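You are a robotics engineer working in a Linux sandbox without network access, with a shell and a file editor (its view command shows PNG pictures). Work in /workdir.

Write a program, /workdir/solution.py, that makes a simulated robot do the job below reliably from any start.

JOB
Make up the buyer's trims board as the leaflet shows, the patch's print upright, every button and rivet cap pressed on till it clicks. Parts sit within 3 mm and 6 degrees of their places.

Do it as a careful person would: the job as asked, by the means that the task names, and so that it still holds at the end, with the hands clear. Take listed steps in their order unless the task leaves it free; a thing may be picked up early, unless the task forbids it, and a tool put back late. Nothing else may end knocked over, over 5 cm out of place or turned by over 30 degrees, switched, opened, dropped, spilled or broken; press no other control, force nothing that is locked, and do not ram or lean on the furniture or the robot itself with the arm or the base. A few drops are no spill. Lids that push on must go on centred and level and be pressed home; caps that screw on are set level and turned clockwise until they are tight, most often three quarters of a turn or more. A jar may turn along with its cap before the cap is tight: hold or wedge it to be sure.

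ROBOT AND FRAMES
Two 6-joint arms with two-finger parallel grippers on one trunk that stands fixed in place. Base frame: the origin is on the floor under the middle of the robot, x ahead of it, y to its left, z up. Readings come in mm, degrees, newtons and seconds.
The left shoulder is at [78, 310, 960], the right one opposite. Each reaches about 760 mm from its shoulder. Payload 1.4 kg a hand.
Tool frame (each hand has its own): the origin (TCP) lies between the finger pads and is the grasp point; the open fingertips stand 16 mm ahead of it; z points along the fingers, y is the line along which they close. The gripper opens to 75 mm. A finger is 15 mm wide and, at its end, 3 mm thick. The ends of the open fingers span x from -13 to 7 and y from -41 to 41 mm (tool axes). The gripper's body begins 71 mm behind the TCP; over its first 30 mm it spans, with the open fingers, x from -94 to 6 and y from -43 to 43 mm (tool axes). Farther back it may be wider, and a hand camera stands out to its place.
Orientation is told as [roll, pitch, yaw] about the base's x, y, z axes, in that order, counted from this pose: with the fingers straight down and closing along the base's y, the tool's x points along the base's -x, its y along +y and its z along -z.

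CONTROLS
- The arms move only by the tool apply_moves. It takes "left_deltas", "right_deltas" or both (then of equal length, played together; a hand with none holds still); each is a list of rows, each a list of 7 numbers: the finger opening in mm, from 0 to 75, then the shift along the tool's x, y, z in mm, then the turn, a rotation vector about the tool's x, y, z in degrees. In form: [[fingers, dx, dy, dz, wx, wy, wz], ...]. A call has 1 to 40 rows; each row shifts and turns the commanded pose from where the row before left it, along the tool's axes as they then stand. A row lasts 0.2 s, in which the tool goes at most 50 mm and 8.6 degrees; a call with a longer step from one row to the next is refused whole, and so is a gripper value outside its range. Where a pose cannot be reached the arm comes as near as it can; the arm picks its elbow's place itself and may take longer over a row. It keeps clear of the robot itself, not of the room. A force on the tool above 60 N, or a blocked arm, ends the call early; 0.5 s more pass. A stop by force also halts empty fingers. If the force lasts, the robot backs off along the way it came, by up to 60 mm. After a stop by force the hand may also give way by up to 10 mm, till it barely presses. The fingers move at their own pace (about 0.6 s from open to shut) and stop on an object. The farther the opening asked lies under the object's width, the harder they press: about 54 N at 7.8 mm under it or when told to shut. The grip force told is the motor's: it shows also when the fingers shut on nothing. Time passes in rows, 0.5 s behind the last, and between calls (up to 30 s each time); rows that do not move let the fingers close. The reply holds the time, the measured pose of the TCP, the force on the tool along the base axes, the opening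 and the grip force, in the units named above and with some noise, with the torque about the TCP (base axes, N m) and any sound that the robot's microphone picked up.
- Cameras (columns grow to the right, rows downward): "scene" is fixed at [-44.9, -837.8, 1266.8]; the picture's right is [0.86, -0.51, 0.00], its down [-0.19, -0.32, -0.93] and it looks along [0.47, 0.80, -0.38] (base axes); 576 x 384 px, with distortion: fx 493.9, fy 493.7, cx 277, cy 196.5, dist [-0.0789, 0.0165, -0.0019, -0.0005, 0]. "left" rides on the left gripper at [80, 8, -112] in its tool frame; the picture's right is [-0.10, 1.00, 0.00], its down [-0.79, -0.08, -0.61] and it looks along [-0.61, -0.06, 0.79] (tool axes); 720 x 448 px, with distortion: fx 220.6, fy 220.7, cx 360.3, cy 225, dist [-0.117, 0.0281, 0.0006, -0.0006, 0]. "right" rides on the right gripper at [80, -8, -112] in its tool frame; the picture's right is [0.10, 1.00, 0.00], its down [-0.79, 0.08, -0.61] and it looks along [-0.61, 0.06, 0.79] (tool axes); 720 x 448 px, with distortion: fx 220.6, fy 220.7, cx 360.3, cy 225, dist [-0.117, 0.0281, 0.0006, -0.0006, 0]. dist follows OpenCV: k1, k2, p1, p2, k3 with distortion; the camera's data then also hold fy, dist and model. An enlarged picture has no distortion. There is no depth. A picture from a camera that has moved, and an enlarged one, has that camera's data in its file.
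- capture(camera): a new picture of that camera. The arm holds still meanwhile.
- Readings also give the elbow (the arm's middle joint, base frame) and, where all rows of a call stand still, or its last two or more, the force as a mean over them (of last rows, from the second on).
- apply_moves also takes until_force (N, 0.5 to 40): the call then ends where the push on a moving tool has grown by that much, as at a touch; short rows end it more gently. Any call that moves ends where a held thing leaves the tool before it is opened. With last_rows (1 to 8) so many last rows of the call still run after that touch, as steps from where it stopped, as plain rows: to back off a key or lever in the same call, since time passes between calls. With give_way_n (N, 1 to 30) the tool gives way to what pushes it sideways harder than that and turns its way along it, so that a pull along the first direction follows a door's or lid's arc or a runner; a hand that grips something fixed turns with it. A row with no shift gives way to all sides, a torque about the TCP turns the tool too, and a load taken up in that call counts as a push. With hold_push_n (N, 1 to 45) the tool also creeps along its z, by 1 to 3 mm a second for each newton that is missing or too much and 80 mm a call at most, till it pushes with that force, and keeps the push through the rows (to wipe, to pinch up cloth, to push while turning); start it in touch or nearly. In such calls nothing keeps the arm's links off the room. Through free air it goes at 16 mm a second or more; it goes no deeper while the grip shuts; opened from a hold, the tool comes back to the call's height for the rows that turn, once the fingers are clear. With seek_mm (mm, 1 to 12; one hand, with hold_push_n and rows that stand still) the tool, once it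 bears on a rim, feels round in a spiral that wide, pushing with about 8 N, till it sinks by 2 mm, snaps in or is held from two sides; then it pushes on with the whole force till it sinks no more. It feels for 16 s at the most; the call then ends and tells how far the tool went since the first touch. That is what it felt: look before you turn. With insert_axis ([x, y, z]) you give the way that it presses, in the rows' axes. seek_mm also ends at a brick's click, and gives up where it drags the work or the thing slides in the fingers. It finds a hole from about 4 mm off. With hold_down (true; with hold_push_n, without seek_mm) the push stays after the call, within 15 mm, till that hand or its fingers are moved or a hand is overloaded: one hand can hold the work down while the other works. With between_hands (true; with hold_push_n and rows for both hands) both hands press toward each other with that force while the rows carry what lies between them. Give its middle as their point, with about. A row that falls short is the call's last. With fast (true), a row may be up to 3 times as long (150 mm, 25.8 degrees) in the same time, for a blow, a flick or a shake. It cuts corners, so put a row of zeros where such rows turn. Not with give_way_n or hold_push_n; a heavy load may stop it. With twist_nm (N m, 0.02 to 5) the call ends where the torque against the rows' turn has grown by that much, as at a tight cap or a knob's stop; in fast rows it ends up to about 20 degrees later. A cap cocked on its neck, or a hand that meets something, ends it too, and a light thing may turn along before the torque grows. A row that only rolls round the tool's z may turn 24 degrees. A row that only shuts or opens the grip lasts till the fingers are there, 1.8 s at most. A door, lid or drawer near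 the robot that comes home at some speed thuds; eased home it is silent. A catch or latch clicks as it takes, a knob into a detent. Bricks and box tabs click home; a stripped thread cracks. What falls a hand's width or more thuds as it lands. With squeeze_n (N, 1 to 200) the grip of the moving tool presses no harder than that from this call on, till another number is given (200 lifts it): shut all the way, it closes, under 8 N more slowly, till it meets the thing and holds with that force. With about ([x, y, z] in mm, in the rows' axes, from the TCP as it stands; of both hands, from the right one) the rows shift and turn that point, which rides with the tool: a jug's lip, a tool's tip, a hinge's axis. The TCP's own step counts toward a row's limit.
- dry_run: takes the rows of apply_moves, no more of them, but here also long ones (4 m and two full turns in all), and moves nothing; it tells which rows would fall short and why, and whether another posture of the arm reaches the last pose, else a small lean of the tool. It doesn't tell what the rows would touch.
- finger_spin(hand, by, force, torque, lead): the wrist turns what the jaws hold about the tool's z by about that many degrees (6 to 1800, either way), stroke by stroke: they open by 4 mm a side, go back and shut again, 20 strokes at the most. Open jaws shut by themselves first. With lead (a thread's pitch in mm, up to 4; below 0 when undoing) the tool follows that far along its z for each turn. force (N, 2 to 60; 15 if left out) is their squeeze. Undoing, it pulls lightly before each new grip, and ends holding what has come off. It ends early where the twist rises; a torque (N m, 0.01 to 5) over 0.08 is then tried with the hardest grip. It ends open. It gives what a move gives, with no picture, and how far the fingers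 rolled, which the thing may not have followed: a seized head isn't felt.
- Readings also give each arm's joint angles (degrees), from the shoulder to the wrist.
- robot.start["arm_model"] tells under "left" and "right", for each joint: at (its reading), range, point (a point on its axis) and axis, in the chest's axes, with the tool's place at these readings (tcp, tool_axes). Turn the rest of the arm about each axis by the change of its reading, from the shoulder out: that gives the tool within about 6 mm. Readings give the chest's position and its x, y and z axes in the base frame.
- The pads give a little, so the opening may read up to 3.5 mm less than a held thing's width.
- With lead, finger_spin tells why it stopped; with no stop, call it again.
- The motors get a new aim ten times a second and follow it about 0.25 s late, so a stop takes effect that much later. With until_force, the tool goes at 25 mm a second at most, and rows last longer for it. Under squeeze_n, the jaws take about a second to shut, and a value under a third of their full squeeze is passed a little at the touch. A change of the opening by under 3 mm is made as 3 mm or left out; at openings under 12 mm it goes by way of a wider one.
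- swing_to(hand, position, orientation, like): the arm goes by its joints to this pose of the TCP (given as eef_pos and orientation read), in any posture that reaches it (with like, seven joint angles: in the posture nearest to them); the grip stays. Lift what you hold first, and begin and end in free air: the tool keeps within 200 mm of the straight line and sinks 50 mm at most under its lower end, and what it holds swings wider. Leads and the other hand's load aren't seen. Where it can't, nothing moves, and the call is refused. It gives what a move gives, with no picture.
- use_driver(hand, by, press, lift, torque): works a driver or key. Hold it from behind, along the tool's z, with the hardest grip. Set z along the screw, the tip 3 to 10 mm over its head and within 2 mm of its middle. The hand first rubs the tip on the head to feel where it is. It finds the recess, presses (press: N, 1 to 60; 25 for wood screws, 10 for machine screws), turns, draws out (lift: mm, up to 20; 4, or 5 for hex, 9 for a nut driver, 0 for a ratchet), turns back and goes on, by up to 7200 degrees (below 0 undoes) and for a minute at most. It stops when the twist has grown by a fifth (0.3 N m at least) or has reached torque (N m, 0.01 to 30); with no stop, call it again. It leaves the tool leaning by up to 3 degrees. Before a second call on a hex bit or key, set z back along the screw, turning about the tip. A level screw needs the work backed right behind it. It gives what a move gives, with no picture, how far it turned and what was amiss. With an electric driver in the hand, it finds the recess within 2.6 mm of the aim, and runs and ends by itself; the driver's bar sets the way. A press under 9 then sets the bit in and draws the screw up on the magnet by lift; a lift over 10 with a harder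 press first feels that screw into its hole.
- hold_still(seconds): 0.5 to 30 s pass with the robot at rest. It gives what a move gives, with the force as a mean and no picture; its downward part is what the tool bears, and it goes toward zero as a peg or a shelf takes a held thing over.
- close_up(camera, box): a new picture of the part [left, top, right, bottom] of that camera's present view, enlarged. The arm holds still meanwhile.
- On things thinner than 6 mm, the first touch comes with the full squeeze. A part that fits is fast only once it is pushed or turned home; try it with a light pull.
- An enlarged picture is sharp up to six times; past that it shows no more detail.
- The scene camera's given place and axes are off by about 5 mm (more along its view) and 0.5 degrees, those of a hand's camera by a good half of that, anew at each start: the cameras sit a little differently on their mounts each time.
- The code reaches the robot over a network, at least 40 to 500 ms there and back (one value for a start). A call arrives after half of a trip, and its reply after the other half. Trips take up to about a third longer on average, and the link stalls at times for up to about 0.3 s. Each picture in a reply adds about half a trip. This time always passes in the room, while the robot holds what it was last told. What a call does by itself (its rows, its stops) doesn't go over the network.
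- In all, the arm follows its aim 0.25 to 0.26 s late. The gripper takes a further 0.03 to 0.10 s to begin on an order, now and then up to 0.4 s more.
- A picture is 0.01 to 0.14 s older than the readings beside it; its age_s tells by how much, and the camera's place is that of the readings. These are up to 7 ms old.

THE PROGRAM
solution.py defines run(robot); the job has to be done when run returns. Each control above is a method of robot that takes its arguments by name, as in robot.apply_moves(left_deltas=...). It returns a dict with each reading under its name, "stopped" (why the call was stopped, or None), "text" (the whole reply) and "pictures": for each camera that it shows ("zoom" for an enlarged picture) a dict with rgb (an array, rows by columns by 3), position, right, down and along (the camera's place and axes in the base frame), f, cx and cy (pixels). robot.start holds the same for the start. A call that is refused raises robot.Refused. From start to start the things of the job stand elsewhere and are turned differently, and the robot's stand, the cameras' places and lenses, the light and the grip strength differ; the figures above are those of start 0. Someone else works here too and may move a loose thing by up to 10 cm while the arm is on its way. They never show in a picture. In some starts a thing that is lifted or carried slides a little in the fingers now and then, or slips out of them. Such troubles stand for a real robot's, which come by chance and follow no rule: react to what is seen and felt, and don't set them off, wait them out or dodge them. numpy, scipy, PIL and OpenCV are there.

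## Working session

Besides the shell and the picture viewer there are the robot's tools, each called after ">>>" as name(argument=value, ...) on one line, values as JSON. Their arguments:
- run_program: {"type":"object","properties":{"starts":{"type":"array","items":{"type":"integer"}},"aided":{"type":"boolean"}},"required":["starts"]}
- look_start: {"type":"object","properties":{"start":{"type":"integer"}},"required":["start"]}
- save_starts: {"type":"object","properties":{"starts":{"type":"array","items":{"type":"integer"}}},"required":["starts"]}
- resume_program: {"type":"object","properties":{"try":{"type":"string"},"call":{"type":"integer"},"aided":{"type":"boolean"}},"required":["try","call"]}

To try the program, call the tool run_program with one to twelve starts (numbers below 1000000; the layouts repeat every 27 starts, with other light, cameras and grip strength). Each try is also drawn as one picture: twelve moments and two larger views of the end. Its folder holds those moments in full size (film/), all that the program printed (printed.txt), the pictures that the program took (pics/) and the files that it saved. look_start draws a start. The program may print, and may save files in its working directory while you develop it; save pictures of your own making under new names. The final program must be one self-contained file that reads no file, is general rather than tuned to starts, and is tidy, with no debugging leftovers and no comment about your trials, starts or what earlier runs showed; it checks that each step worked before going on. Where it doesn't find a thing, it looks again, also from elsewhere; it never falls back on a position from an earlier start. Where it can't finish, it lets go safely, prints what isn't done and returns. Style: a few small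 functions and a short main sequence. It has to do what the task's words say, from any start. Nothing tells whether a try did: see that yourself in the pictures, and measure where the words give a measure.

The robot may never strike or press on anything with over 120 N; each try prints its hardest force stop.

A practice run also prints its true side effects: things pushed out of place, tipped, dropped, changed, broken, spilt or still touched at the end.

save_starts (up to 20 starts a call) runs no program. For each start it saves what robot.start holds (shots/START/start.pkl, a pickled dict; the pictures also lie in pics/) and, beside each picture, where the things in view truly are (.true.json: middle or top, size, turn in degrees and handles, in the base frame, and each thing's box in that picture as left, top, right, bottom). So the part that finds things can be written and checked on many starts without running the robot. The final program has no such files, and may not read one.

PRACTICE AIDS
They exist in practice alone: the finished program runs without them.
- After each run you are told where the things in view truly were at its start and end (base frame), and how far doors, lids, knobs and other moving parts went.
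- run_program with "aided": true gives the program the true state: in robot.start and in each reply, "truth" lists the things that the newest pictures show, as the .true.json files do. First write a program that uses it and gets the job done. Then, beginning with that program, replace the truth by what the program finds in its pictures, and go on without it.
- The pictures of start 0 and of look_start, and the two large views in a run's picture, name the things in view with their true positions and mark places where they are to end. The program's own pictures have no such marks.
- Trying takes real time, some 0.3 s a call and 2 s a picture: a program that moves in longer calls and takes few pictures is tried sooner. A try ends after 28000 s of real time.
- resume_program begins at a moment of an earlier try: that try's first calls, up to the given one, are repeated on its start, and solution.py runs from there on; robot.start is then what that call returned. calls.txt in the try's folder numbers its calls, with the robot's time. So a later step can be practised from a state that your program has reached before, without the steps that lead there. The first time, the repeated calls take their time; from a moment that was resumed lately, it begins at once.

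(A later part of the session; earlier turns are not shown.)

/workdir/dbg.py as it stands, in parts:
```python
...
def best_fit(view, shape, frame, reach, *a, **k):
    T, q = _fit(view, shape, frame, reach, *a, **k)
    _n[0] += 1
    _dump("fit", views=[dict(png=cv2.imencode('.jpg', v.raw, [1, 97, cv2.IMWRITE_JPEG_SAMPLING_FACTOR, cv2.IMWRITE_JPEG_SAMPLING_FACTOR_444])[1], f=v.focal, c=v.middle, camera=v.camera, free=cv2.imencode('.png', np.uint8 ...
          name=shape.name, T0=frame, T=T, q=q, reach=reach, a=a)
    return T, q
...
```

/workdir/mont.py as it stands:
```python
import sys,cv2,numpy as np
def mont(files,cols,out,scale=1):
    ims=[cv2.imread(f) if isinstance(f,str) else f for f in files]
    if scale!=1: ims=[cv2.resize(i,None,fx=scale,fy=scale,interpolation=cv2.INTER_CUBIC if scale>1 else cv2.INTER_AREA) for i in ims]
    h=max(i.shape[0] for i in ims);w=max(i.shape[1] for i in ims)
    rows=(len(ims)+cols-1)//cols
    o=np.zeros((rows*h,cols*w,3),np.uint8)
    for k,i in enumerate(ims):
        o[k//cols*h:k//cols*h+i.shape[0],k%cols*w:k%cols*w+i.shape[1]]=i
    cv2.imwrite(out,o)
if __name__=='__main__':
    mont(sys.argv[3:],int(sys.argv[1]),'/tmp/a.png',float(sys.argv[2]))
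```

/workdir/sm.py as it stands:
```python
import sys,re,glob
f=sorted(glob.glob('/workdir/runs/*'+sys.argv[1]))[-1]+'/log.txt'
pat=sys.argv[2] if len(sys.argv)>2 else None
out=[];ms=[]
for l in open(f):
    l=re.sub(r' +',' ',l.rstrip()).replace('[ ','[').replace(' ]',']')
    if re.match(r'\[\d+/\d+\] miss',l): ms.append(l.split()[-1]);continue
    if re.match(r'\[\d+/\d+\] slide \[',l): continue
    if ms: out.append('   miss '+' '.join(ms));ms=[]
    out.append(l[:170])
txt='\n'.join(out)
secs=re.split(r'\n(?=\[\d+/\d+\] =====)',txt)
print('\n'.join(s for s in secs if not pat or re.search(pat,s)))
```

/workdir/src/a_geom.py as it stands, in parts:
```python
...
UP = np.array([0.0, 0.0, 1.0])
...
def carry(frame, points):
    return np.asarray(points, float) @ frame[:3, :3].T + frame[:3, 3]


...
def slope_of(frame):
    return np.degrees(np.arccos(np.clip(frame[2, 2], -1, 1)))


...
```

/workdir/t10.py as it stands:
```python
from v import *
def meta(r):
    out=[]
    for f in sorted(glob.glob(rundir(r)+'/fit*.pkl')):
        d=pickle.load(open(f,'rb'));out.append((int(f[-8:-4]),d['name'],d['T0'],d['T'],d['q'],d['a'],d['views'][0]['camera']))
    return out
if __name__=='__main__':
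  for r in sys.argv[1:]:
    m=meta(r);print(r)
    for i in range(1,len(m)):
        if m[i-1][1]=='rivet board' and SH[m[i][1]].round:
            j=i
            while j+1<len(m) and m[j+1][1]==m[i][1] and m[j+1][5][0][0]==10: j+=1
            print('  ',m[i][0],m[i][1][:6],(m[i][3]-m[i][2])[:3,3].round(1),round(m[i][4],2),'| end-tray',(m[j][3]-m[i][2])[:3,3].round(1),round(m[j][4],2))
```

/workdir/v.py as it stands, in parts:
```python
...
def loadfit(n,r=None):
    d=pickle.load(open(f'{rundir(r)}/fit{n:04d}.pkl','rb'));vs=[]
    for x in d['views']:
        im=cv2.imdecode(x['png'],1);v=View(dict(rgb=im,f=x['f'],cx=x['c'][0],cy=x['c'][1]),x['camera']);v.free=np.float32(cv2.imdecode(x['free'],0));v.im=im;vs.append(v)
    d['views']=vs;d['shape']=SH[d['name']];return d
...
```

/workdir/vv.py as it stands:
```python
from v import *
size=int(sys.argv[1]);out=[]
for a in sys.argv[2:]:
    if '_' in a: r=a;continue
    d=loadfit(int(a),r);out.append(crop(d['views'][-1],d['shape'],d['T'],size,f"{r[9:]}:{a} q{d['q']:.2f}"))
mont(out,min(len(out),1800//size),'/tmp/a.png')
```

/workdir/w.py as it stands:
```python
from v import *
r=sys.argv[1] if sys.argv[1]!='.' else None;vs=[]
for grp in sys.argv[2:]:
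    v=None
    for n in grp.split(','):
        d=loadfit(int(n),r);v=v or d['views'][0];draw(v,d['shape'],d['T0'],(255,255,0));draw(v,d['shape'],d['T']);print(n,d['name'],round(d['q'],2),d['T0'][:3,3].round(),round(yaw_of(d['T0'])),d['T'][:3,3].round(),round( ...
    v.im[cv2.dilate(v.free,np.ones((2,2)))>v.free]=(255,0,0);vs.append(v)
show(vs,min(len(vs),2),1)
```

```bash
cd /workdir && python3 sm.py 038_start24 'stopped'; python3 sm.py 038_start23 'stopped'; python3 sm.py 035_start17 pop;python3 st.py 038
```

```text
[184/672] ===== rivet cap [-40. -61.]
[184/672] grip right yaw 0 tilt 10 0.4
   miss 1.41 0.21 0.91
[188/687] gripped [0.09 0.44 0.21] 10.8
[190/693] held q1.00 [-0.14 -0.01 0.1] 10.8
   miss 2.42 1.18
[194/700] held q1.00 [-0.64 -0.05 0.73] 10.8
[194/700] lowered [0.57 0.7 0.89] 0.5
[194/701] push 4 [-2.7 -2.7 6.6] [413.5 -68.6 765.5]
[194/702] push 9 [-2.5 -2. 10.3] [413.5 -69. 765.2]
[194/703] push 15 [1.1 0.3 17.9] [413.4 -69.4 764.6]
[196/709] seat [0.02 0.53 1.38]
[196/710] grip left yaw 0 tilt 20 1.3
   miss 0.92
[198/720] push 5 [-0.5 0.5 7.7] [410. -81.1 782.4]
[198/721] push 10 [-1.6 1.4 13.1] [409.1 -81.2 780.9]
[198/722] push 16 [-1.3 0.9 18.7] [407.7 -80.8 779.1]
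[198/723] push 24 [-0.9 0. 25.] [404.8 -78.6 775.1]
[198/724] push 33 [-0.1 -2. 30.7] [401.8 -77.4 767.3]
[198/725] push 42 [-0.6 -1.4 39.] [400.1 -77.4 764.8]
[198/726] TEXT apply_moves heard: snap | stopped in row 12 (left hand): the arm was blocked (hand on something outside); the commanded pose is now the measured one
[198/726] (trouble) the left arm stopped in row 12 (left hand): the arm was bloc
[212/785] ===== rivet cap [83.5 55.]
[212/785] grip right yaw 0 tilt 25 8.5
   miss 0.59 0.68
[215/798] gripped [-0.07 0.2 0.25] 10.6
[217/804] held q1.00 [0.01 -0.03 0.35] 10.6
   miss 2.22 3.55 1.69 0.51
[223/815] held q1.00 [0.07 0.01 -0.11] 10.6
[223/815] lowered [0.09 0.35 1.36] 0
[223/816] push 4 [1.7 1.2 8.] [484.8 84.5 766.2]
[223/817] push 9 [0.4 0.6 11.2] [483.8 84.2 765.1]
[223/818] push 15 [-2.4 -2.5 17.5] [483.1 83.4 764.]
[225/824] seat [1.44 0.73 0.56]
[225/825] grip left yaw 0 tilt 15 0.4
   miss 0.98
[227/835] push 5 [1. -1.2 9.6] [484.8 79.4 778.9]
[227/836] push 10 [-1.5 -0.2 13.] [484.1 79.6 777.4]
[227/837] push 16 [-0.2 -0.7 17.9] [483.6 79.6 776.1]
[227/838] push 24 [0.5 0.4 24.7] [480.2 80.6 772.3]
[227/839] push 33 [2.3 -1.6 31.3] [476.6 81.6 765.7]
[227/840] TEXT apply_moves heard: snap | stopped in row 11 (left hand): the force on the tool passed its limit at 60 N (the readings are from after the stop); the command
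[227/840] (trouble) the left arm stopped in row 11 (left hand): the force on the
[142/442] ===== black button [-94. -12.]
[142/442] grip right yaw 0 tilt 25 6.5
   miss 1.45 0.19 0.92
[146/457] gripped [-0.04 1.02 0.4] 17.6
[148/462] held q0.87 [0.14 -0.04 0.23] 17.6
   miss 6.05 1.35 1.55 1.35
[154/473] held q0.84 [0.1 -0.03 -0.07] 17.6
[154/473] lowered [-1. 0.39 1.06] 0
[154/474] push 4 [-2. -2.8 5.6] [334.2 180.9 775.8]
[154/475] push 9 [-0.8 -1.4 10.8] [333.4 180.2 774.4]
[154/476] push 15 [-1. -4.1 16.5] [333.5 179.1 772.9]
[156/482] seat [-1.09 0.25 0.86]
[156/483] grip left yaw 0 tilt 5 0.3
   miss 1.58 1.99 0.93
[160/497] push 5 [0.4 -2.6 12.] [339.6 175. 779.3]
[160/498] push 10 [1.1 -1.9 15.4] [339.5 175.3 778.8]
[160/499] push 16 [-1.9 0.1 20.5] [339.1 175.6 778.4]
[160/500] push 24 [-0.5 -1.2 26.7] [338.2 175.3 776.4]
[160/501] push 33 [-0.6 -1.1 32.1] [335.1 176.4 771.9]
[160/502] push 42 [1.9 -2.8 39.2] [335. 176.8 771.]
[160/503] push 50 [-0.4 -1.3 47.2] [334.7 176.7 770.3]
[163/507] seat [0.08 0.3 -0.15]
[163/508] grip left yaw 0 tilt 5 0.3
   miss 0.99
[165/516] push 5 [-0.5 -1. 9.6] [339.1 175.5 778.]
[165/517] push 10 [0.8 -1. 13.2] [338.9 175.5 777.6]
[165/518] push 16 [0.5 -1.8 18.7] [338.7 175.7 777.2]
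[165/519] push 24 [-0.1 -0.9 26.8] [337.7 176. 776.2]
[165/520] push 33 [-0.3 -0.6 32.8] [334.3 177.4 771.9]
[165/521] push 42 [1.4 -2.4 40.2] [334.3 177.6 771.]
[165/522] push 50 [2.5 -2.3 48.2] [334.1 177.9 770.3]
[168/526] seat [0.16 0.23 -0.02]
[168/527] grip right yaw 0 tilt 25 3.9
   miss 3.55 0.74
[171/539] push 5 [-0.4 -0.9 7.7] [334.4 182. 782.2]
[171/540] push 10 [0.5 -0.1 13.4] [334.1 181.1 780.9]
[171/541] push 16 [-2.3 -4.4 18.7] [333.1 180.6 779.]
[171/542] push 24 [0.3 -0.9 25.] [330.6 176.8 775.5]
[171/543] push 33 [0. -1.9 31.7] [329. 173.7 767.9]
[171/544] TEXT apply_moves stopped in row 15 (right hand): the arm was blocked (hand on something outside); the commanded pose is now the measured one
[171/544] (trouble) the right arm stopped in row 15 (right hand): the arm was bl
[173/548] seat [-0.65 0.12 1.02]
[173/549] grip left yaw -50 tilt 10 5.1
   miss 0.69
[175/559] push 5 [0.6 -0.9 12.1] [336.1 180.1 779.8]
[175/560] push 10 [-0.6 0.3 15.3] [335.7 180. 779.3]
[175/561] push 16 [-1.4 -1.1 20.] [335.7 181. 778.4]
[175/562] push 24 [-1.5 0.1 27.1] [334.2 181.8 775.9]
[175/563] push 33 [-0.5 -0.9 33.4] [331. 183.9 772.]
[175/564] push 42 [0.6 -1.5 40.8] [330.5 183.9 771.3]
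[175/565] push 50 [-0.8 -1.1 48.1] [330.1 184. 770.3]
[177/569] seat [0.73 0.18 -1.3]
[177/570] grip left yaw 50 tilt 5 5.2
   miss 1.24 0.99
[180/580] push 5 [0.1 -0.1 8.3] [342.9 182.1 778.4]
[180/581] push 10 [-1.3 -1.2 12.6] [342.9 182.4 777.9]
[180/582] push 16 [-2.2 -0.6 18.8] [342.7 182.7 777.5]
[180/583] push 24 [-0.1 -0.6 25.8] [341.2 183.3 776.]
[180/584] push 33 [-0.1 -0.5 31.6] [338.6 184.5 772.]
[180/585] TEXT apply_moves heard: snap
[180/585] push 42 [-0.1 -0.4 39.1] [338.2 184.4 771.3]
[258/872] ===== rivet cap [3. -6.]
[258/872] grip right yaw 0 tilt 20 3.5
   miss 0.74 0.71
[261/885] gripped [-1.86 -0.03 -1.92] 10.8
[263/891] held q1.00 [0.03 -0.12 0.63] 10.8
   miss 2.45 1.41 0.62
[268/900] held q0.92 [-0.02 0.03 -0.01] 10.8
[268/900] lowered [-1.18 -0.97 4.26] 2.8
[268/901] push 4 [0.1 -0.5 6.] [335.9 81.9 770.1]
[268/902] push 9 [-0.8 -1.6 11.2] [335. 81.7 769.3]
[268/903] push 15 [0.1 -1.1 15.9] [334.5 81.2 768.3]
[270/909] seat [-0.71 0.5 0.55]
[270/910] grip left yaw 0 tilt 5 0.2
   miss 1.32 0.92
[273/922] push 5 [-1. -0.3 9.7] [339. 75.7 778.3]
[273/923] push 10 [1. -0.9 15.] [339. 75.4 777.8]
[273/924] push 16 [1.3 -1.3 20.5] [338.8 75.8 777.]
[273/925] push 24 [0. -0.5 25.3] [337.1 76.8 775.2]
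[273/926] push 33 [0.7 -1.5 31.5] [334.6 78.3 770.5]
[273/927] TEXT apply_moves heard: snap | stopped in row 4 (left hand): the force on the tool passed its limit at 60 N (the readings are from after the stop); the commande
[273/927] (trouble) the left arm stopped in row 4 (left hand): the force on the
[197/644] ===== rivet cap [41. -6.]
[197/644] grip right yaw 0 tilt 25 6.6
   miss 1.25 0.32 0.34
[201/659] gripped [-0.36 0.55 0.27] 10.9
[203/664] held q1.00 [-0.75 -0.01 0.91] 10.9
   miss 5.96 1.12
[207/671] held q1.00 [-0.3 -0.01 0.21] 10.9
[207/671] lowered [-0.17 -0.52 1.62] 0.3
[207/672] push 4 [0.9 1.8 6.5] [390.5 152.2 780.2]
[207/673] TEXT apply_moves heard: snap
[207/673] push 9 [0.1 -0.9 10.8] [389.5 151.7 778.3]
[207/674] TEXT apply_moves heard: pop
038_start0 P24 P33 P16 P33 g15 g15 g0 P10 g15 g15 P10 | troubles 0
038_start10 P33 P33 P33 P24 P33 P16 P33 P24 P16 g15 | troubles 2
038_start13 P42 P33 P42 P42 P24 P33 P33 P33 P24 P33 | troubles 0
038_start14 P16 P16 g15 g15 P16 P24 P24 P24 P33 g15 | troubles 1
038_start16 g4 g4 g4 g4 g15 P16 g15 g15 P24 P16 | troubles 1
038_start20 g9 P24 P24 P33 P24 g15 P24 P24 P16 g0 | troubles 5
038_start23 P42 P42 P42 P33 P24 P24 P33 P33 P0 P24 | troubles 0
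038_start24 P33 P33 P42 P42 P33 P0 P42 P0 P33 P42 | troubles 3
038_start3 g15 g4 | troubles 33
038_start4 g15 P24 P33 P24 g15 g15 g9 P10 g15 P10 | troubles 0
038_start6 g9 g15 g15 g15 g9 P16 g15 g15 P16 P5 | troubles 0
038_start7 g4 g9 g9 g4 P24 P16 P24 P24 P24 P16 | troubles 0
pocket tries {2: 4, 3: 2, 1: 6} low sd [0.49 0.72 2.09] z [3.71 7.11 9.2 ] q [0.14 0.95] h1 [-0.08  1.28  0.47] [0.17 0.63 0.95]
patch tries {1: 12} low sd [0.32 0.48 1.79] z [-0.18  3.18  4.69] q [0.78 0.91] h1 [0.14 0.05 0.4 ] [0.4  0.1  0.28]
zip tries {1: 11, 3: 1} low sd [0.73 0.4  3.02] z [-1.13  1.98  8.48] q [0.48 0.94] h1 [-0.    0.12 -1.54] [0.13 0.5  1.2 ]
fly tries {1: 11, 4: 1} low sd [0.51 0.91 3.14] z [-0.48  4.19  9.48] q [0.84 0.95] h1 [-0.05  0.1   0.15] [0.07 0.34 0.48]
gold tries {1: 9, 2: 2} low sd [0.73 0.69 1.28] z [0.58 1.18 4.37] q [0.7  0.93] h1 [ 0.13 -0.04  0.22] [0.32 0.07 0.43]
silver tries {1: 12} low sd [0.63 0.51 0.95] z [0.65 1.29 3.32] q [0.83 0.93] h1 [ 0.19 -0.01  0.06] [0.42 0.09 0.48]
black tries {1: 11} low sd [0.5  0.6  0.72] z [0.63 1.08 2.52] q [0.72 0.91] h1 [ 0.03 -0.04  0.22] [0.46 0.04 0.37]
red tries {1: 10, 2: 1} low sd [0.91 0.72 1.21] z [1.04 1.72 4.16] q [0.84 0.94] h1 [ 0.02 -0.03  0.27] [0.42 0.08 0.51]
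rivet tries {1: 64, 2: 3} low sd [0.68 0.65 1.09] z [0.6  1.17 3.73] q [0.74 1.  ] h1 [-0.01 -0.02  0.12] [0.45 0.05 0.36]
spool tries {1: 20} low sd [0.46 0.47 0.25] z [0.05 0.4  0.81] q [0.66 0.83] h1 [ 0.12 -0.12  0.15] [0.75 0.18 0.3 ]
home_in n [(1, 10), (2, 106), (3, 51), (4, 22), (5, 9), (6, 1), (7, 2)]
0 191 rms [1.38 3.01 0.96 0.79] slope -0.03016474028102866
1 85 rms [1.34 1.09 1.1  0.75] slope 0.03377915345935766
2 34 rms [1.59 1.04 1.33 0.74] slope -0.13565409360723674
3 12 rms [2.04 0.98 1.88 0.58] slope -0.32393368911019355
```

```bash
cd /workdir && for s in 14 16 24 20 10; do echo "#### $s"; python3 sm.py 038_start$s 'TROUBLE'; done
```

```text
#### 14
[270/899] ===== spool [92. -54.]
[270/899] grip right yaw 0 tilt 25 7.0
   miss 0.32 1.12
[277/910] TROUBLE the spool is not where it was expected
[285/922] hunted [-0.29 -0.54 0.] 0 0
[285/922] grip right yaw 0 tilt 20 3.4
   miss 0.45 0.68
[290/933] gripped [-0.35 0.37 -0.1] 25.9
[293/938] held q0.94 [1.4 -0.1 -0.42] [0.1 0.4 0.] 25.9
   miss 4.12 0.97
[297/945] held q0.90 [0.21 -0.06 -0.23] [-0.2 0.1 -0.] 25.9
[297/945] lowered [0.4 0.22 0.42] 0
[299/950] seat [0.53 0.15 0.48]
#### 16
[255/754] ===== spool [92. -54.]
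[255/754] grip right yaw 0 tilt 10 1.0
[257/761] TROUBLE the spool is not where it was expected
[262/772] hunted [-8.31 33.13 0.] 0 0
[262/772] grip right yaw 0 tilt 10 0.8
   miss 0.98 1.31 2.41 1.14
[267/787] gripped [-2.13 0.18 -1.78] 25.8
[270/792] held q0.86 [-0.36 -0.09 0.22] [-0. -0.2 -0.] 25.8
   miss 2.51 1.3 1.79 1.97 1.37
[277/805] held q0.86 [-0.2 -0.01 0.31] [-0. 0.1 -0.] 25.8
[277/805] lowered [-0.13 -0.6 0.05] 0
[279/810] seat [-0.13 -0.58 0.09]
#### 24
[260/964] ===== spool [92. -6.]
[260/964] grip right yaw 0 tilt 25 7.5
   miss 0.71 1.34
[267/977] TROUBLE the spool is not where it was expected
[272/988] hunted [0.91 -1.23 0.] 0 0
[272/988] grip right yaw 0 tilt 25 8.7
[275/995] TROUBLE the spool is not where it was expected
[281/1011] hunted [1.37 -1.77 0.] 0 0
[281/1011] grip right yaw 0 tilt 25 8.9
[284/1018] TROUBLE the spool is not where it was expected
[290/1033] hunted [1.37 -1.75 0.] 0 0
[290/1033] grip right yaw -50 tilt 35 34.8
   miss 0.62 0.92
[294/1044] gripped [-1.28 -0.05 -1.45] 25.8
[296/1049] held q0.83 [-0.35 0.2 0.05] [-0. 0.1 -0.] 25.8
   miss 2.81 0.78
[300/1056] held q0.83 [0.06 0.11 0.02] [0.1 -0.1 0.] 25.8
[300/1056] lowered [0.45 0.52 0.4] 0
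[302/1061] seat [-0.55 -0.26 0.36]
#### 20
[48/167] ===== zip [-40. 6.]
[49/177] spot [278.44 -149.54 741.81] -160 12.98935511741399 165
[49/177] grip left yaw 90 tilt 15 2.5
   miss 0.61 0.76
[52/191] gripped [-2.12 0.86 -0.18] 27.6
[52/203] grip right yaw 90 tilt 5 0.9
   miss 0.36 2.78 2.94 2.95 2.74 3.24 2.91 3.18 3.19
[67/229] (trouble) the right hand does not come to rest where it should
[67/229] TROUBLE the right hand does not come to rest where it should
[72/245] hunted [-0.92 6.28 -10.56] -163 4
[72/245] grip right yaw 90 tilt 5 1.4
   miss 1.31 0.18 2.98 2.82 2.7 2.79 2.89 2.97 3.32 3.23
[86/271] (trouble) the right hand does not come to rest where it should
[86/271] TROUBLE the right hand does not come to rest where it should
[91/282] hunted [0.36 -1.37 0.37] -164 4
[91/282] grip right yaw 90 tilt 5 1.4
   miss 0.84 2.81 2.83 2.77 2.8 3.0 2.97 3.15 3.26
[104/306] (trouble) the right hand does not come to rest where it should
[104/306] TROUBLE the right hand does not come to rest where it should
[109/317] hunted [0.15 -0.49 0.04] -164 4
[109/317] grip right yaw -90 tilt 0 19.3
   miss 0.88 1.62 1.87 1.48 1.62 1.59
[116/337] gripped [-2.3 -0.67 0.17] 27.6
[118/343] held q0.93 [-0.33 -0.44 -1.15] [-0.1 1.2 0.] 27.6
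   miss 3.27 1.1
[123/350] held q0.48 [-0.41 -0.29 5.04] [-2.4 -1.1 -0.2] 27.6
[123/350] (trouble) the zip does not sit well in the fingers
[123/350] TROUBLE the zip does not sit well in the fingers
[126/358] held q0.93 [0.11 -0.07 -0.43] [0.1 0. 0.] 27.6
   miss 2.09 0.95
[132/365] held q0.87 [0.18 -0.04 -0.79] [-0.7 -0.6 -0.2] 27.6
[132/365] lowered [1.04 0.28 -1.59 0.89 0.29 -0.05] 0
[134/370] seat [-0.86 0.19 -0.51 -0.89 0.19 -0.59]
[308/962] ===== spool [92. -54.]
[308/962] grip right yaw 0 tilt 25 10.1
   miss 0.3
[313/971] TROUBLE the spool is not where it was expected
[319/982] hunted [0.36 -1.42 0.] 0 0
[319/982] grip right yaw 0 tilt 25 7.4
   miss 0.53 0.68
[322/993] gripped [0.08 -0.18 0.17] 26.1
[324/998] held q0.82 [0.32 -0.05 -0.04] [0.3 0.1 -0.] 25.8
   miss 3.53 0.83
[328/1005] held q0.89 [-0.04 -0.12 0.05] [-0.1 0. 0.] 25.8
[328/1005] lowered [0.16 0.58 0.32] 0
[330/1010] seat [0.28 0.64 0.09]
[330/1013] TIME 2105 {'swing_to': 104, 'n_swing_to': 97, 'apply_moves': 1710, 'n_apply_moves': 583, 'close_up': 223, 'n_close_up': 333}
#### 10
[20/61] ===== work trims board 1272
[22/68] way [-120. -20. 0.]
[22/68] grip right yaw 135 tilt 25 6.6
   miss 3.45 0.7 0.94
[26/80] gripped [0.17 -0.5 0.01] 3.0
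[36/100] slid [-122.37 -14.98 -0.] [-4.54 -2.52 0.2] -108 [4.5 1.8 3.9]
[37/104] grip left yaw 90 tilt 10 3.5
   miss 3.19 0.56 0.5
[41/120] pinch 54.8 55.9
[41/122] pinch 54.2 54.1
[41/122] gripped [-0.5 0.69 -0.3] 54.1
[43/127] held q0.83 [0.01 1.38 1.91] [-2.8 -0.7 -0.3] 54.1
   miss 2.44 1.22 2.54 1.54
[49/138] held q0.93 [-0.04 -0.27 0.33] [3.1 -0.2 -0.1] 54.1
[49/138] lowered [-0.41 -0.88 8.85 -0.41 -1. 8.9] 6.4
   miss 1.44 0.92
[53/145] held q0.98 [-0.32 0.09 0.17] [-0.1 3. 0.] 54.1
[53/145] lowered [-0.42 -0.37 8.41 -0.48 -0.23 6.37] 6.6
   miss 5.19 3.13 1.24
[58/154] held q0.33 [1.13 4.42 4.94] [-0.8 -12.2 6.4] 54.1
[58/154] (trouble) the pocket does not sit well in the fingers
[58/154] TROUBLE the pocket does not sit well in the fingers
[61/162] held q0.14 [-1.12 1.99 -1.42] [2.8 1. -6.1] 54.1
[61/162] (trouble) the pocket does not sit well in the fingers
[61/162] TROUBLE the pocket does not sit well in the fingers
[63/170] spot [392.1 172.95 745.83] 180 13.166221998776878 166
[67/188] hunted [-0.29 -22.35 -8.31] -168 1
[67/188] grip left yaw 90 tilt 5 1.4
   miss 2.35 0.51 0.92
[71/202] pinch 54.8 56.4
[71/204] pinch 54.0 53.6
[71/206] pinch 54.6 54.5
[71/206] gripped [0.69 0.61 0.01] 54.5
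[73/212] held q0.86 [-0.35 0.51 1.53] [-2.8 -1.4 -1.] 54.5
   miss 2.62 1.17
[77/219] held q0.95 [0.23 0.04 0.09] [-0.6 0.6 0.6] 54.5
[77/219] lowered [-0.68 0.38 6.76 -0.69 0.83 6.36] 5.7
[79/224] seat [-0.85 0.88 -0.35 -0.87 -0.32 -0.34]
```

```bash
cd /workdir && python3 vv.py 360 038_start14 275 276 277 038_start16 256 257 038_start24 264 265 266 267 274 275 038_start20 311 312 313; sed -n '/^\[52\/203/,/^\[67\/229/p' runs/038_start20/log.txt
```

```text
[52/203]   grip right yaw 90 tilt 5 0.9
[54/213]   miss [-0.98  0.16  0.3 ] 0.36
[56/215]   miss [-0.65  0.19 -3.24] 2.78
[57/217]   miss [ 0.26  1.05 -3.48] 2.94
[58/219]   miss [ 0.05  0.45 -3.54] 2.95
[60/221]   miss [-0.51 -0.47 -3.23] 2.74
[62/223]   miss [ 0.88 -1.5  -3.76] 3.24
[64/225]   miss [-0.14 -1.17 -3.44] 2.91
[66/227]   miss [-0.93 -2.75 -3.45] 3.18
[67/229]   miss [-0.41 -1.81 -3.68] 3.19
```

View /tmp/a.png

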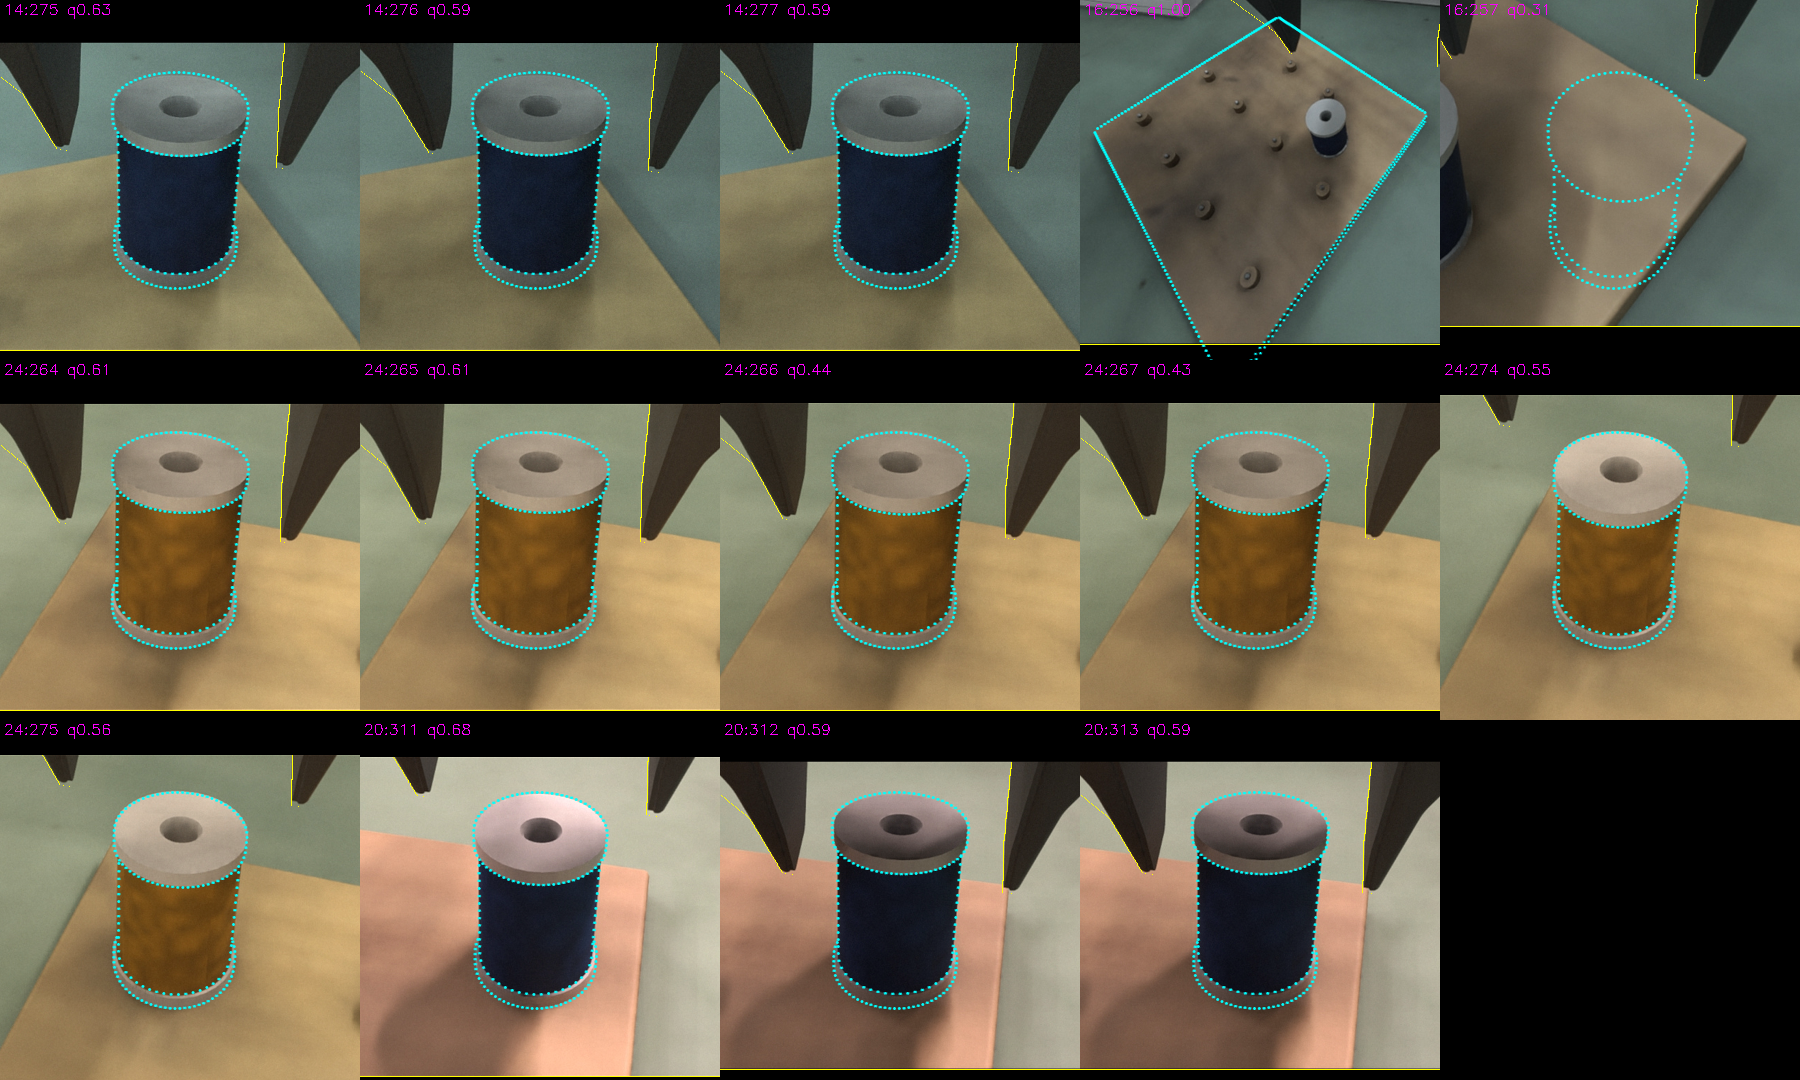

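```bash
cd /workdir && cat v.py | head -60; python3 - <<'E'
from t10 import *
for r,ns in (('038_start14',[275,276]),('038_start16',[257]),('038_start24',[264,266,274,283]),('038_start20',[311,312])):
    for n in ns:
        d=loadfit(n,r);out=[]
        for sl in ((10,10,.01,.01,.01,.01),(10,10,.01,5,5,.01),(10,10,1,5,5,.01),(10,10,6,5,5,.01),(10,10,6,.01,.01,.01)):
            T,q=best_fit(d['views'][0],d['shape'],d['T0'],d['reach'],sl);out.append(f"{q:.2f} {(carry(T,UP*28)-carry(d['T'],UP*28)).round(1)} {slope_of(T):.1f}")
        print(r,n,round(d['q'],2),' | '.join(out))
E
```

```text
import pickle,glob,time
exec(''.join(open(f).read() for f in sorted(glob.glob('/workdir/src/[a-c]_*.py'))))
from mont import mont
np.set_printoptions(precision=2,suppress=True,linewidth=200)
def cam(p):
    U,_,V=np.linalg.svd(np.array([p['right'],p['down'],p['along']]).T);return pose(p['position'],axes=U@V)
def mk(p): v=View(p,cam(p));v.im=p['rgb'].copy();return v
def draw(v,shape,T,col=(255,0,255)):
    _,P,_=shape.contour(carry(inverse(T),v.camera[:3,3]))
    for u in v.project(carry(T,P)):
        if abs(u).max()<3000: cv2.circle(v.im,(int(u[0]*16),int(u[1]*16)),8,col,-1,cv2.LINE_AA,4)
def show(vs,cols=3,s=.85): mont([v.im[::-1,::-1,::-1] for v in vs],cols,'/tmp/a.png',s)
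import os,sys
SH={s.name:s for s in list(globals().values()) if isinstance(s,Shape)}
def rundir(r=None):
    ds=sorted(glob.glob('/workdir/runs/*'+(str(r) if r else '')+('*' if r and '_' not in str(r) and len(str(r))==3 else '')));return ds[-1]
def loadfit(n,r=None):
    d=pickle.load(open(f'{rundir(r)}/fit{n:04d}.pkl','rb'));vs=[]
    for x in d['views']:
        im=cv2.imdecode(x['png'],1);v=View(dict(rgb=im,f=x['f'],cx=x['c'][0],cy=x['c'][1]),x['camera']);v.free=np.float32(cv2.imdecode(x['free'],0));v.im=im;vs.append(v)
    d['views']=vs;d['shape']=SH[d['name']];return d
def crop(v,s,T,size=300,label='',fill=.6,mask=True):
    Q,P,_=s.contour(carry(inverse(T),v.camera[:3,3]));u=v.project(carry(T,np.vstack([P,Q])));uc=u.clip(0,v.im.shape[1::-1]);c=(uc.min(0)+uc.max(0))/2;sc=size*(fill if s.round else .92)/max(np.ptp(uc,axis=0).max(),20)
    M=np.array([[-sc,0,size/2+sc*c[0]],[0,-sc,size/2+sc*c[1]]]);im=cv2.warpAffine(v.im,M,(size,size),flags=cv2.INTER_CUBIC)
    if mask:
        m=cv2.warpAffine(v.free,M,(size,size))>.5;im[cv2.dilate(np.uint8(m),np.ones((2,2)))>m]=(255,255,0)
    for p in u@M[:,:2].T+M[:,2]:
        if abs(p).max()<2000: cv2.circle(im,(int(p[0]*16),int(p[1]*16)),10,(0,255,255),-1,cv2.LINE_AA,4)
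    cv2.putText(im,label,(3,14),0,.5,(255,0,255),1)
    return im[:,:,::-1]
if __name__=='__main__':
    r=sys.argv[1] if sys.argv[1]!='.' else None;size=int(sys.argv[2]);out=[]
    for n in sys.argv[3:]:
        d=loadfit(int(n),r);out.append(crop(d['views'][-1],d['shape'],d['T'],size,f"{n} q{d['q']:.2f}"))
    mont(out,min(len(out),1800//size),'/tmp/a.png')
038_start14 275 0.63 0.60 [-0.  0. -0.] 0.0 | 0.71 [ 0.1  0.  -0. ] 0.7 | 0.91 [ 1.9 -0.1 -1.6] 0.4 | 0.88 [ 2.  -0.1 -1.7] 0.4 | 0.92 [ 1.9 -0.1 -1.6] 0.0
038_start14 276 0.59 0.59 [-0. -0. -0.] 0.0 | 0.74 [ 0.1 -0.  -0. ] 0.6 | 0.90 [ 1.9 -0.2 -1.5] 0.4 | 0.88 [ 2.  -0.2 -1.6] 0.4 | 0.87 [ 1.9 -0.2 -1.6] 0.0
038_start16 257 0.31 0.35 [5.4 7.1 0. ] 0.0 | 0.35 [16.9 21.4 -0. ] 1.2 | 0.39 [-3.3 18.1 -1.4] 3.0 | 0.34 [13.8 20.6  2.4] 2.7 | 0.33 [7.2 9.3 0.1] 0.0
038_start24 264 0.61 0.59 [ 0. -0. -0.] 0.0 | 0.65 [-0. -0. -0.] 0.7 | 0.87 [-1.  -0.3  0.8] 0.3 | 0.87 [-1.  -0.3  0.8] 0.3 | 0.88 [-1.1 -0.4  0.9] 0.0
038_start24 266 0.44 0.45 [ 0. -0. -0.] 0.0 | 0.60 [-0.   0.1 -0. ] 1.0 | 0.84 [-1.4 -0.4  1.2] 0.3 | 0.85 [-1.4 -0.4  1.2] 0.3 | 0.87 [-1.5 -0.4  1.2] 0.0
038_start24 274 0.55 0.55 [ 0. -0. -0.] 0.0 | 0.65 [ 0. -0. -0.] 0.7 | 0.86 [-0.9 -0.3  1. ] 0.5 | 0.88 [-1.  -0.4  1.1] 0.5 | 0.87 [-1.1 -0.4  1.2] 0.0
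038_start24 283 0.47 0.48 [ 0.  0. -0.] 0.0 | 0.64 [-0. -0. -0.] 0.8 | 0.88 [-1.2 -0.4  1.3] 0.4 | 0.91 [-1.3 -0.4  1.3] 0.4 | 0.88 [-1.4 -0.4  1.4] 0.0
038_start20 311 0.68 0.68 [-0.  0.  0.] 0.0 | 0.70 [ 0. -0. -0.] 0.2 | 0.89 [ 1.1 -0.1 -1. ] 0.3 | 0.84 [ 1.2 -0.1 -1.1] 0.4 | 0.86 [ 1.1 -0.1 -1. ] 0.0
038_start20 312 0.59 0.59 [-0.  0.  0.] 0.0 | 0.73 [ 0.1 -0.  -0. ] 0.4 | 0.82 [ 1.6 -0.1 -1.2] 0.4 | 0.82 [ 1.7 -0.1 -1.2] 0.4 | 0.80 [ 1.5 -0.1 -1.1] 0.0
```

```bash
cd /workdir && python3 sm.py 035_start6 'gold' | head -40; python3 sm.py 037_start11 'thud' | head -40; grep -B6 -A3 "held thing left" runs/03[578]*/log.txt | grep -E "left the tool|held q|gripped" | cut -c6-130
```

```text
[150/415] ===== gold button [-94. 60.]
[150/415] grip right yaw 0 tilt 10 0.6
[152/424] TROUBLE the gold button is not where it was expected
[306/566] GIVEN UP the gold button is nowhere to be seen
[7/54] ===== pocket [22. -24.]
[7/54] grip left yaw 90 tilt 15 0.9
   miss 3.48 1.05 1.09 0.78
[12/72] pinch 54.8 56.6
[12/74] pinch 53.9 53.6
[12/76] pinch 54.5 52.6
[12/78] pinch 55.6 55.2
[12/78] gripped [-1.96 0.23 -1.56] 55.2
[14/83] held q0.89 [3.41 0.5 7.3] [0.7 -1.3 -0.2] 55.2
   miss 2.95 1.14
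[18/90] held q0.83 [0.2 0.29 -0.11] [1.5 0.9 0.6] 55.2
[18/90] lowered [-0.59 0.42 13.81 -0.6 0.82 13.13] 11.5
   miss 1.54 1.2
[22/97] held q0.81 [-0.14 -0.09 0.19] [0.2 -0.1 -0.3] 55.2
[22/97] lowered [-0.54 0.24 12.55 -0.54 0.2 12.49] 11.7
[25/102] TROUBLE the pocket is not where it was expected
[25/105] TEXT swing_to heard: thud
[31/113] hunted [-138.18 7.46 -12.39] -97 1
037_start14/log.txt:[45/156] TEXT apply_moves stopped in row 3 (left hand): the held thing left the tool; the commanded pose 
037_start14/log.txt:[45/156] TROUBLE the left arm stopped in row 3 (left hand): the held thing left the tool; the commanded p
037_start20/log.txt-[19/107]   gripped [-1.58 -0.27  0.29] 54.9
037_start20/log.txt-[21/112]   held q0.95 [-0.2   0.87 -1.14] [4.  0.3 1.3] 54.9
037_start20/log.txt:[24/119] TEXT apply_moves stopped in row 23 (right hand): the held thing left the tool; the commanded pos
037_start20/log.txt:[24/119] TROUBLE the right arm stopped in row 23 (right hand): the held thing left the tool; the commande
037_start20/log.txt-[27/127]   held q0.76 [-0.17  2.24 -2.85] [ 2.8  3.9 -2.4] 54.9
037_start22/log.txt-[41/162]   gripped [-0.11 -0.27  0.12] 55.2
037_start22/log.txt-[43/167]   held q1.00 [0.24 1.16 0.17] [-0.9 -0.  -0.2] 55.0
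037_start22/log.txt:[45/172] TEXT apply_moves stopped in row 22 (left hand): the held thing left the tool; the commanded pose
037_start22/log.txt:[45/172] TROUBLE the left arm stopped in row 22 (left hand): the held thing left the tool; the commanded 
037_start22/log.txt-[49/180]   held q0.98 [ 0.39  1.09 -0.92] [-3.9 -1.6 -0.8] 55.0
037_start22/log.txt-[52/185]   held q0.98 [-0.04 -0.16  1.23] [-3.3  0.3 -0.1] 55.0
037_start24/log.txt:[26/112] TEXT apply_moves stopped in row 1 (left hand): the held thing left the tool; the commanded pose 
037_start24/log.txt:[26/112] TROUBLE the left arm stopped in row 1 (left hand): the held thing left the tool; the commanded p
037_start24/log.txt-[45/146]   gripped [ 0.71 -0.09  0.59] 55.0
037_start24/log.txt:[45/147] TEXT apply_moves stopped in row 3 (left hand): the held thing left the tool; the commanded pose 
037_start24/log.txt:[45/147] TROUBLE the left arm stopped in row 3 (left hand): the held thing left the tool; the commanded p
037_start24/log.txt:[89/268] TEXT apply_moves stopped in row 3 (right hand): the held thing left the tool; the commanded pose
037_start24/log.txt:[89/268] TROUBLE the right arm stopped in row 3 (right hand): the held thing left the tool; the commanded
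037_start24/log.txt:[104/298] TEXT apply_moves stopped in row 3 (left hand): the held thing left the tool; the commanded pose
037_start24/log.txt:[104/298] TROUBLE the left arm stopped in row 3 (left hand): the held thing left the tool; the commanded 
037_start24/log.txt:[134/383] TEXT apply_moves stopped in row 3 (left hand): the held thing left the tool; the commanded pose
037_start24/log.txt:[134/383] TROUBLE the left arm stopped in row 3 (left hand): the held thing left the tool; the commanded 
037_start24/log.txt-[165/474]   gripped [-0.36  0.32  0.31] 55.3
037_start24/log.txt:[165/475] TEXT apply_moves stopped in row 4 (left hand): the held thing left the tool; the commanded pose
037_start24/log.txt:[165/475] TROUBLE the left arm stopped in row 4 (left hand): the held thing left the tool; the commanded 
037_start24/log.txt:[215/635] TEXT apply_moves stopped in row 2 (right hand): the held thing left the tool; the commanded pos
037_start24/log.txt:[215/635] TROUBLE the right arm stopped in row 2 (right hand): the held thing left the tool; the commande
037_start26/log.txt-[38/141]   gripped [-1.03 -0.52  0.59] 55.1
037_start26/log.txt-[41/146]   held q0.98 [-0.01  2.41  0.29] [-3.6  0.3  0. ] 55.1
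037_start26/log.txt:[43/151] TEXT apply_moves stopped in row 21 (left hand): the held thing left the tool; the commanded pose
037_start26/log.txt:[43/151] TROUBLE the left arm stopped in row 21 (left hand): the held thing left the tool; the commanded 
```

```bash
cd /workdir && cat runs/035_start6/printed.txt | head; python3 w.py 035_start6 151 152 155 160; python3 sm.py 035_start6 | head -70
```

```text
GIVEN UP the gold button is nowhere to be seen
Not done: gold button
151 rivet board 0.99 [ 395. -238.  739.] -88 [ 395. -230.  737.] -88 0.8
152 gold button 0.41 [ 337. -257.  755.] -88 [ 337. -258.  755.] -88 0.0
155 trims board 0.95 [324. 152. 756.] 151 [336. 158. 750.] 148 0.1
160 gold button 0.22 [ 306. -153.  755.] 0 [ 306. -153.  755.] 0 0.0
[11/49] survey [(array([0., 0., 0.]), 0), (array([512., 37., 757.]), 150), (array([550., 336., 744.]), -110), (array([398., -232., 737.]), -88)]
[11/50] tones [5.61 0.1 0.26 5.66 0. 0.03 5.12 0. 0.02 5.41 0.45 0.05]
[11/50] tones [5.32 0.17 0.2 4.77 -0.04 -0.09]
[11/50] ===== pocket [22. -24.]
[11/50] ===== work trims board 258
[12/56] way [-120. 60. 0.]
[12/56] grip left yaw 180 tilt 20 2.5
   miss 3.96 0.64 0.88
[18/69] gripped [-0.97 0.56 -0.77] 2.4
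[29/91] slid [-128.09 65.87 0.] [-1.75 0.77 0.14] 152 [2.7 -2. 4.1]
[30/95] grip left yaw 90 tilt 10 0.3
   miss 0.88 0.66
[33/107] pinch 54.8 55.0
[33/107] gripped [0.4 0.49 0.31] 55.0
[35/112] held q0.97 [-0.06 0.8 0.64] [-2.9 -0.1 -0.5] 55.0
   miss 2.15 1.16
[39/119] held q0.93 [-0.08 0.32 -0.02] [-0.3 -0. -0.1] 55.0
[39/119] lowered [-0.29 0.61 6.19 -0.29 0.65 6.26] 5.7
[41/124] seat [0.4 0.12 -0.05 0.4 0.42 -0.06]
[41/125] ===== patch [55. 55.]
[41/125] grip left yaw 180 tilt 25 11.8
   miss 6.14 2.61 0.84 1.07 0.51
[48/142] gripped [-0.84 1.52 -0.28] 49.1
[50/147] held q0.93 [-0.03 -0.21 0.45] [-0. -0.2 -0.3] 49.1
[50/148] TEXT apply_moves left hand out of reach, approached as far as the arm can: row 3 (row 3: the arm would meet the robot's body; short by 6.0 mm and 1.0 degrees)
   miss 24.78
[51/150] TEXT apply_moves left hand out of reach, approached as far as the arm can: row 1 (row 1: the arm would meet the robot's body; short by 7.0 mm and 2.0 degrees)
   miss 17.27
[53/151] (trouble) the left arm cannot reach there
[53/151] TROUBLE the left arm cannot reach there
[56/159] held q0.91 [-0.02 0.06 -0.04] [-0. 0. 0.] 49.1
[56/159] (trouble) the left arm cannot reach there
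[56/159] TROUBLE the left arm cannot reach there
[60/167] spot [273.91 -47.57 745.68] 80 17.04325458284636 954
[64/184] hunted [12.6 6.05 -2.71] 79 1
[64/184] grip right yaw 0 tilt 10 0.5
   miss 1.96 1.01 1.31 1.3 1.48 1.24
[71/203] gripped [0.48 0.01 0.64] 49.1
[73/208] held q0.91 [-0.12 -0.13 0.96] [0. 0.1 -0.1] 49.1
   miss 6.16 6.71 4.56 5.26 4.68 5.18 5.25 5.42
[81/224] (trouble) the right hand does not come to rest where it should
[81/224] TROUBLE the right hand does not come to rest where it should
[83/232] spot [282.27 -46.58 744.22] 60 8.550085589297382 504
[87/248] hunted [4.11 -6.17 1.79] 59 0
[87/248] grip left yaw 180 tilt 10 0.2
   miss 6.48 6.38 6.24 5.97 5.72
[93/266] TEXT apply_moves left hand out of reach, approached as far as the arm can: row 6 (row 6: the arm would meet the robot's body; short by 9.0 mm and 1.0 degrees)
   miss 4.31
[94/268] TEXT apply_moves left hand out of reach, approached as far as the arm can: row 4 (row 4: the arm would meet the robot's body; short by 9.0 mm and 1.0 degrees)
   miss 18.08 8.43
[97/275] (trouble) the left hand does not come to rest where it should
[97/275] TROUBLE the left hand does not come to rest where it should
[102/288] hunted [1.86 3.44 -0.51] 59 0
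[102/288] grip right yaw 0 tilt 10 0.5
[103/294] TEXT apply_moves stopped in row 14 (right hand): the force on the tool passed its limit at 66 N (the readings are from after the stop); the commanded pose is no
[103/294] (trouble) the right arm stopped in row 14 (right hand): the force on t
[103/294] TROUBLE the right arm stopped in row 14 (right hand): the force on the tool passed its limit at 66 N (the readings are from after the stop); the commanded pose 
[108/309] hunted [-1.25 0.44 -0.18] 59 0
[108/309] grip left yaw 180 tilt 10 0.2
   miss 4.09 3.36 2.0 0.35 1.57 1.36 1.15
[116/332] gripped [0.22 -0.67 0.37] 49.1
[118/337] held q0.90 [-0.64 -0.18 0.37] [0.2 -0. -0.2] 49.1
   miss 0.66
[121/342] held q0.94 [0.17 -0.02 0.15] [0. -0.1 0.] 49.1
[121/342] lowered [0.41 -0.1 5.02 0.41 -0.06 5.27] 0
[123/347] seat [0.54 -0.25 -0.37 0.54 -0.24 -0.23]
[123/348] ===== zip [-40. 6.]
[123/348] grip left yaw 90 tilt 15 1.1
   miss 1.19 0.27 1.43 1.04
[128/364] gripped [0.16 0.22 0.27] 27.5Exception ignored on flushing sys.stdout:
BrokenPipeError: [Errno 32] Broken pipe
```

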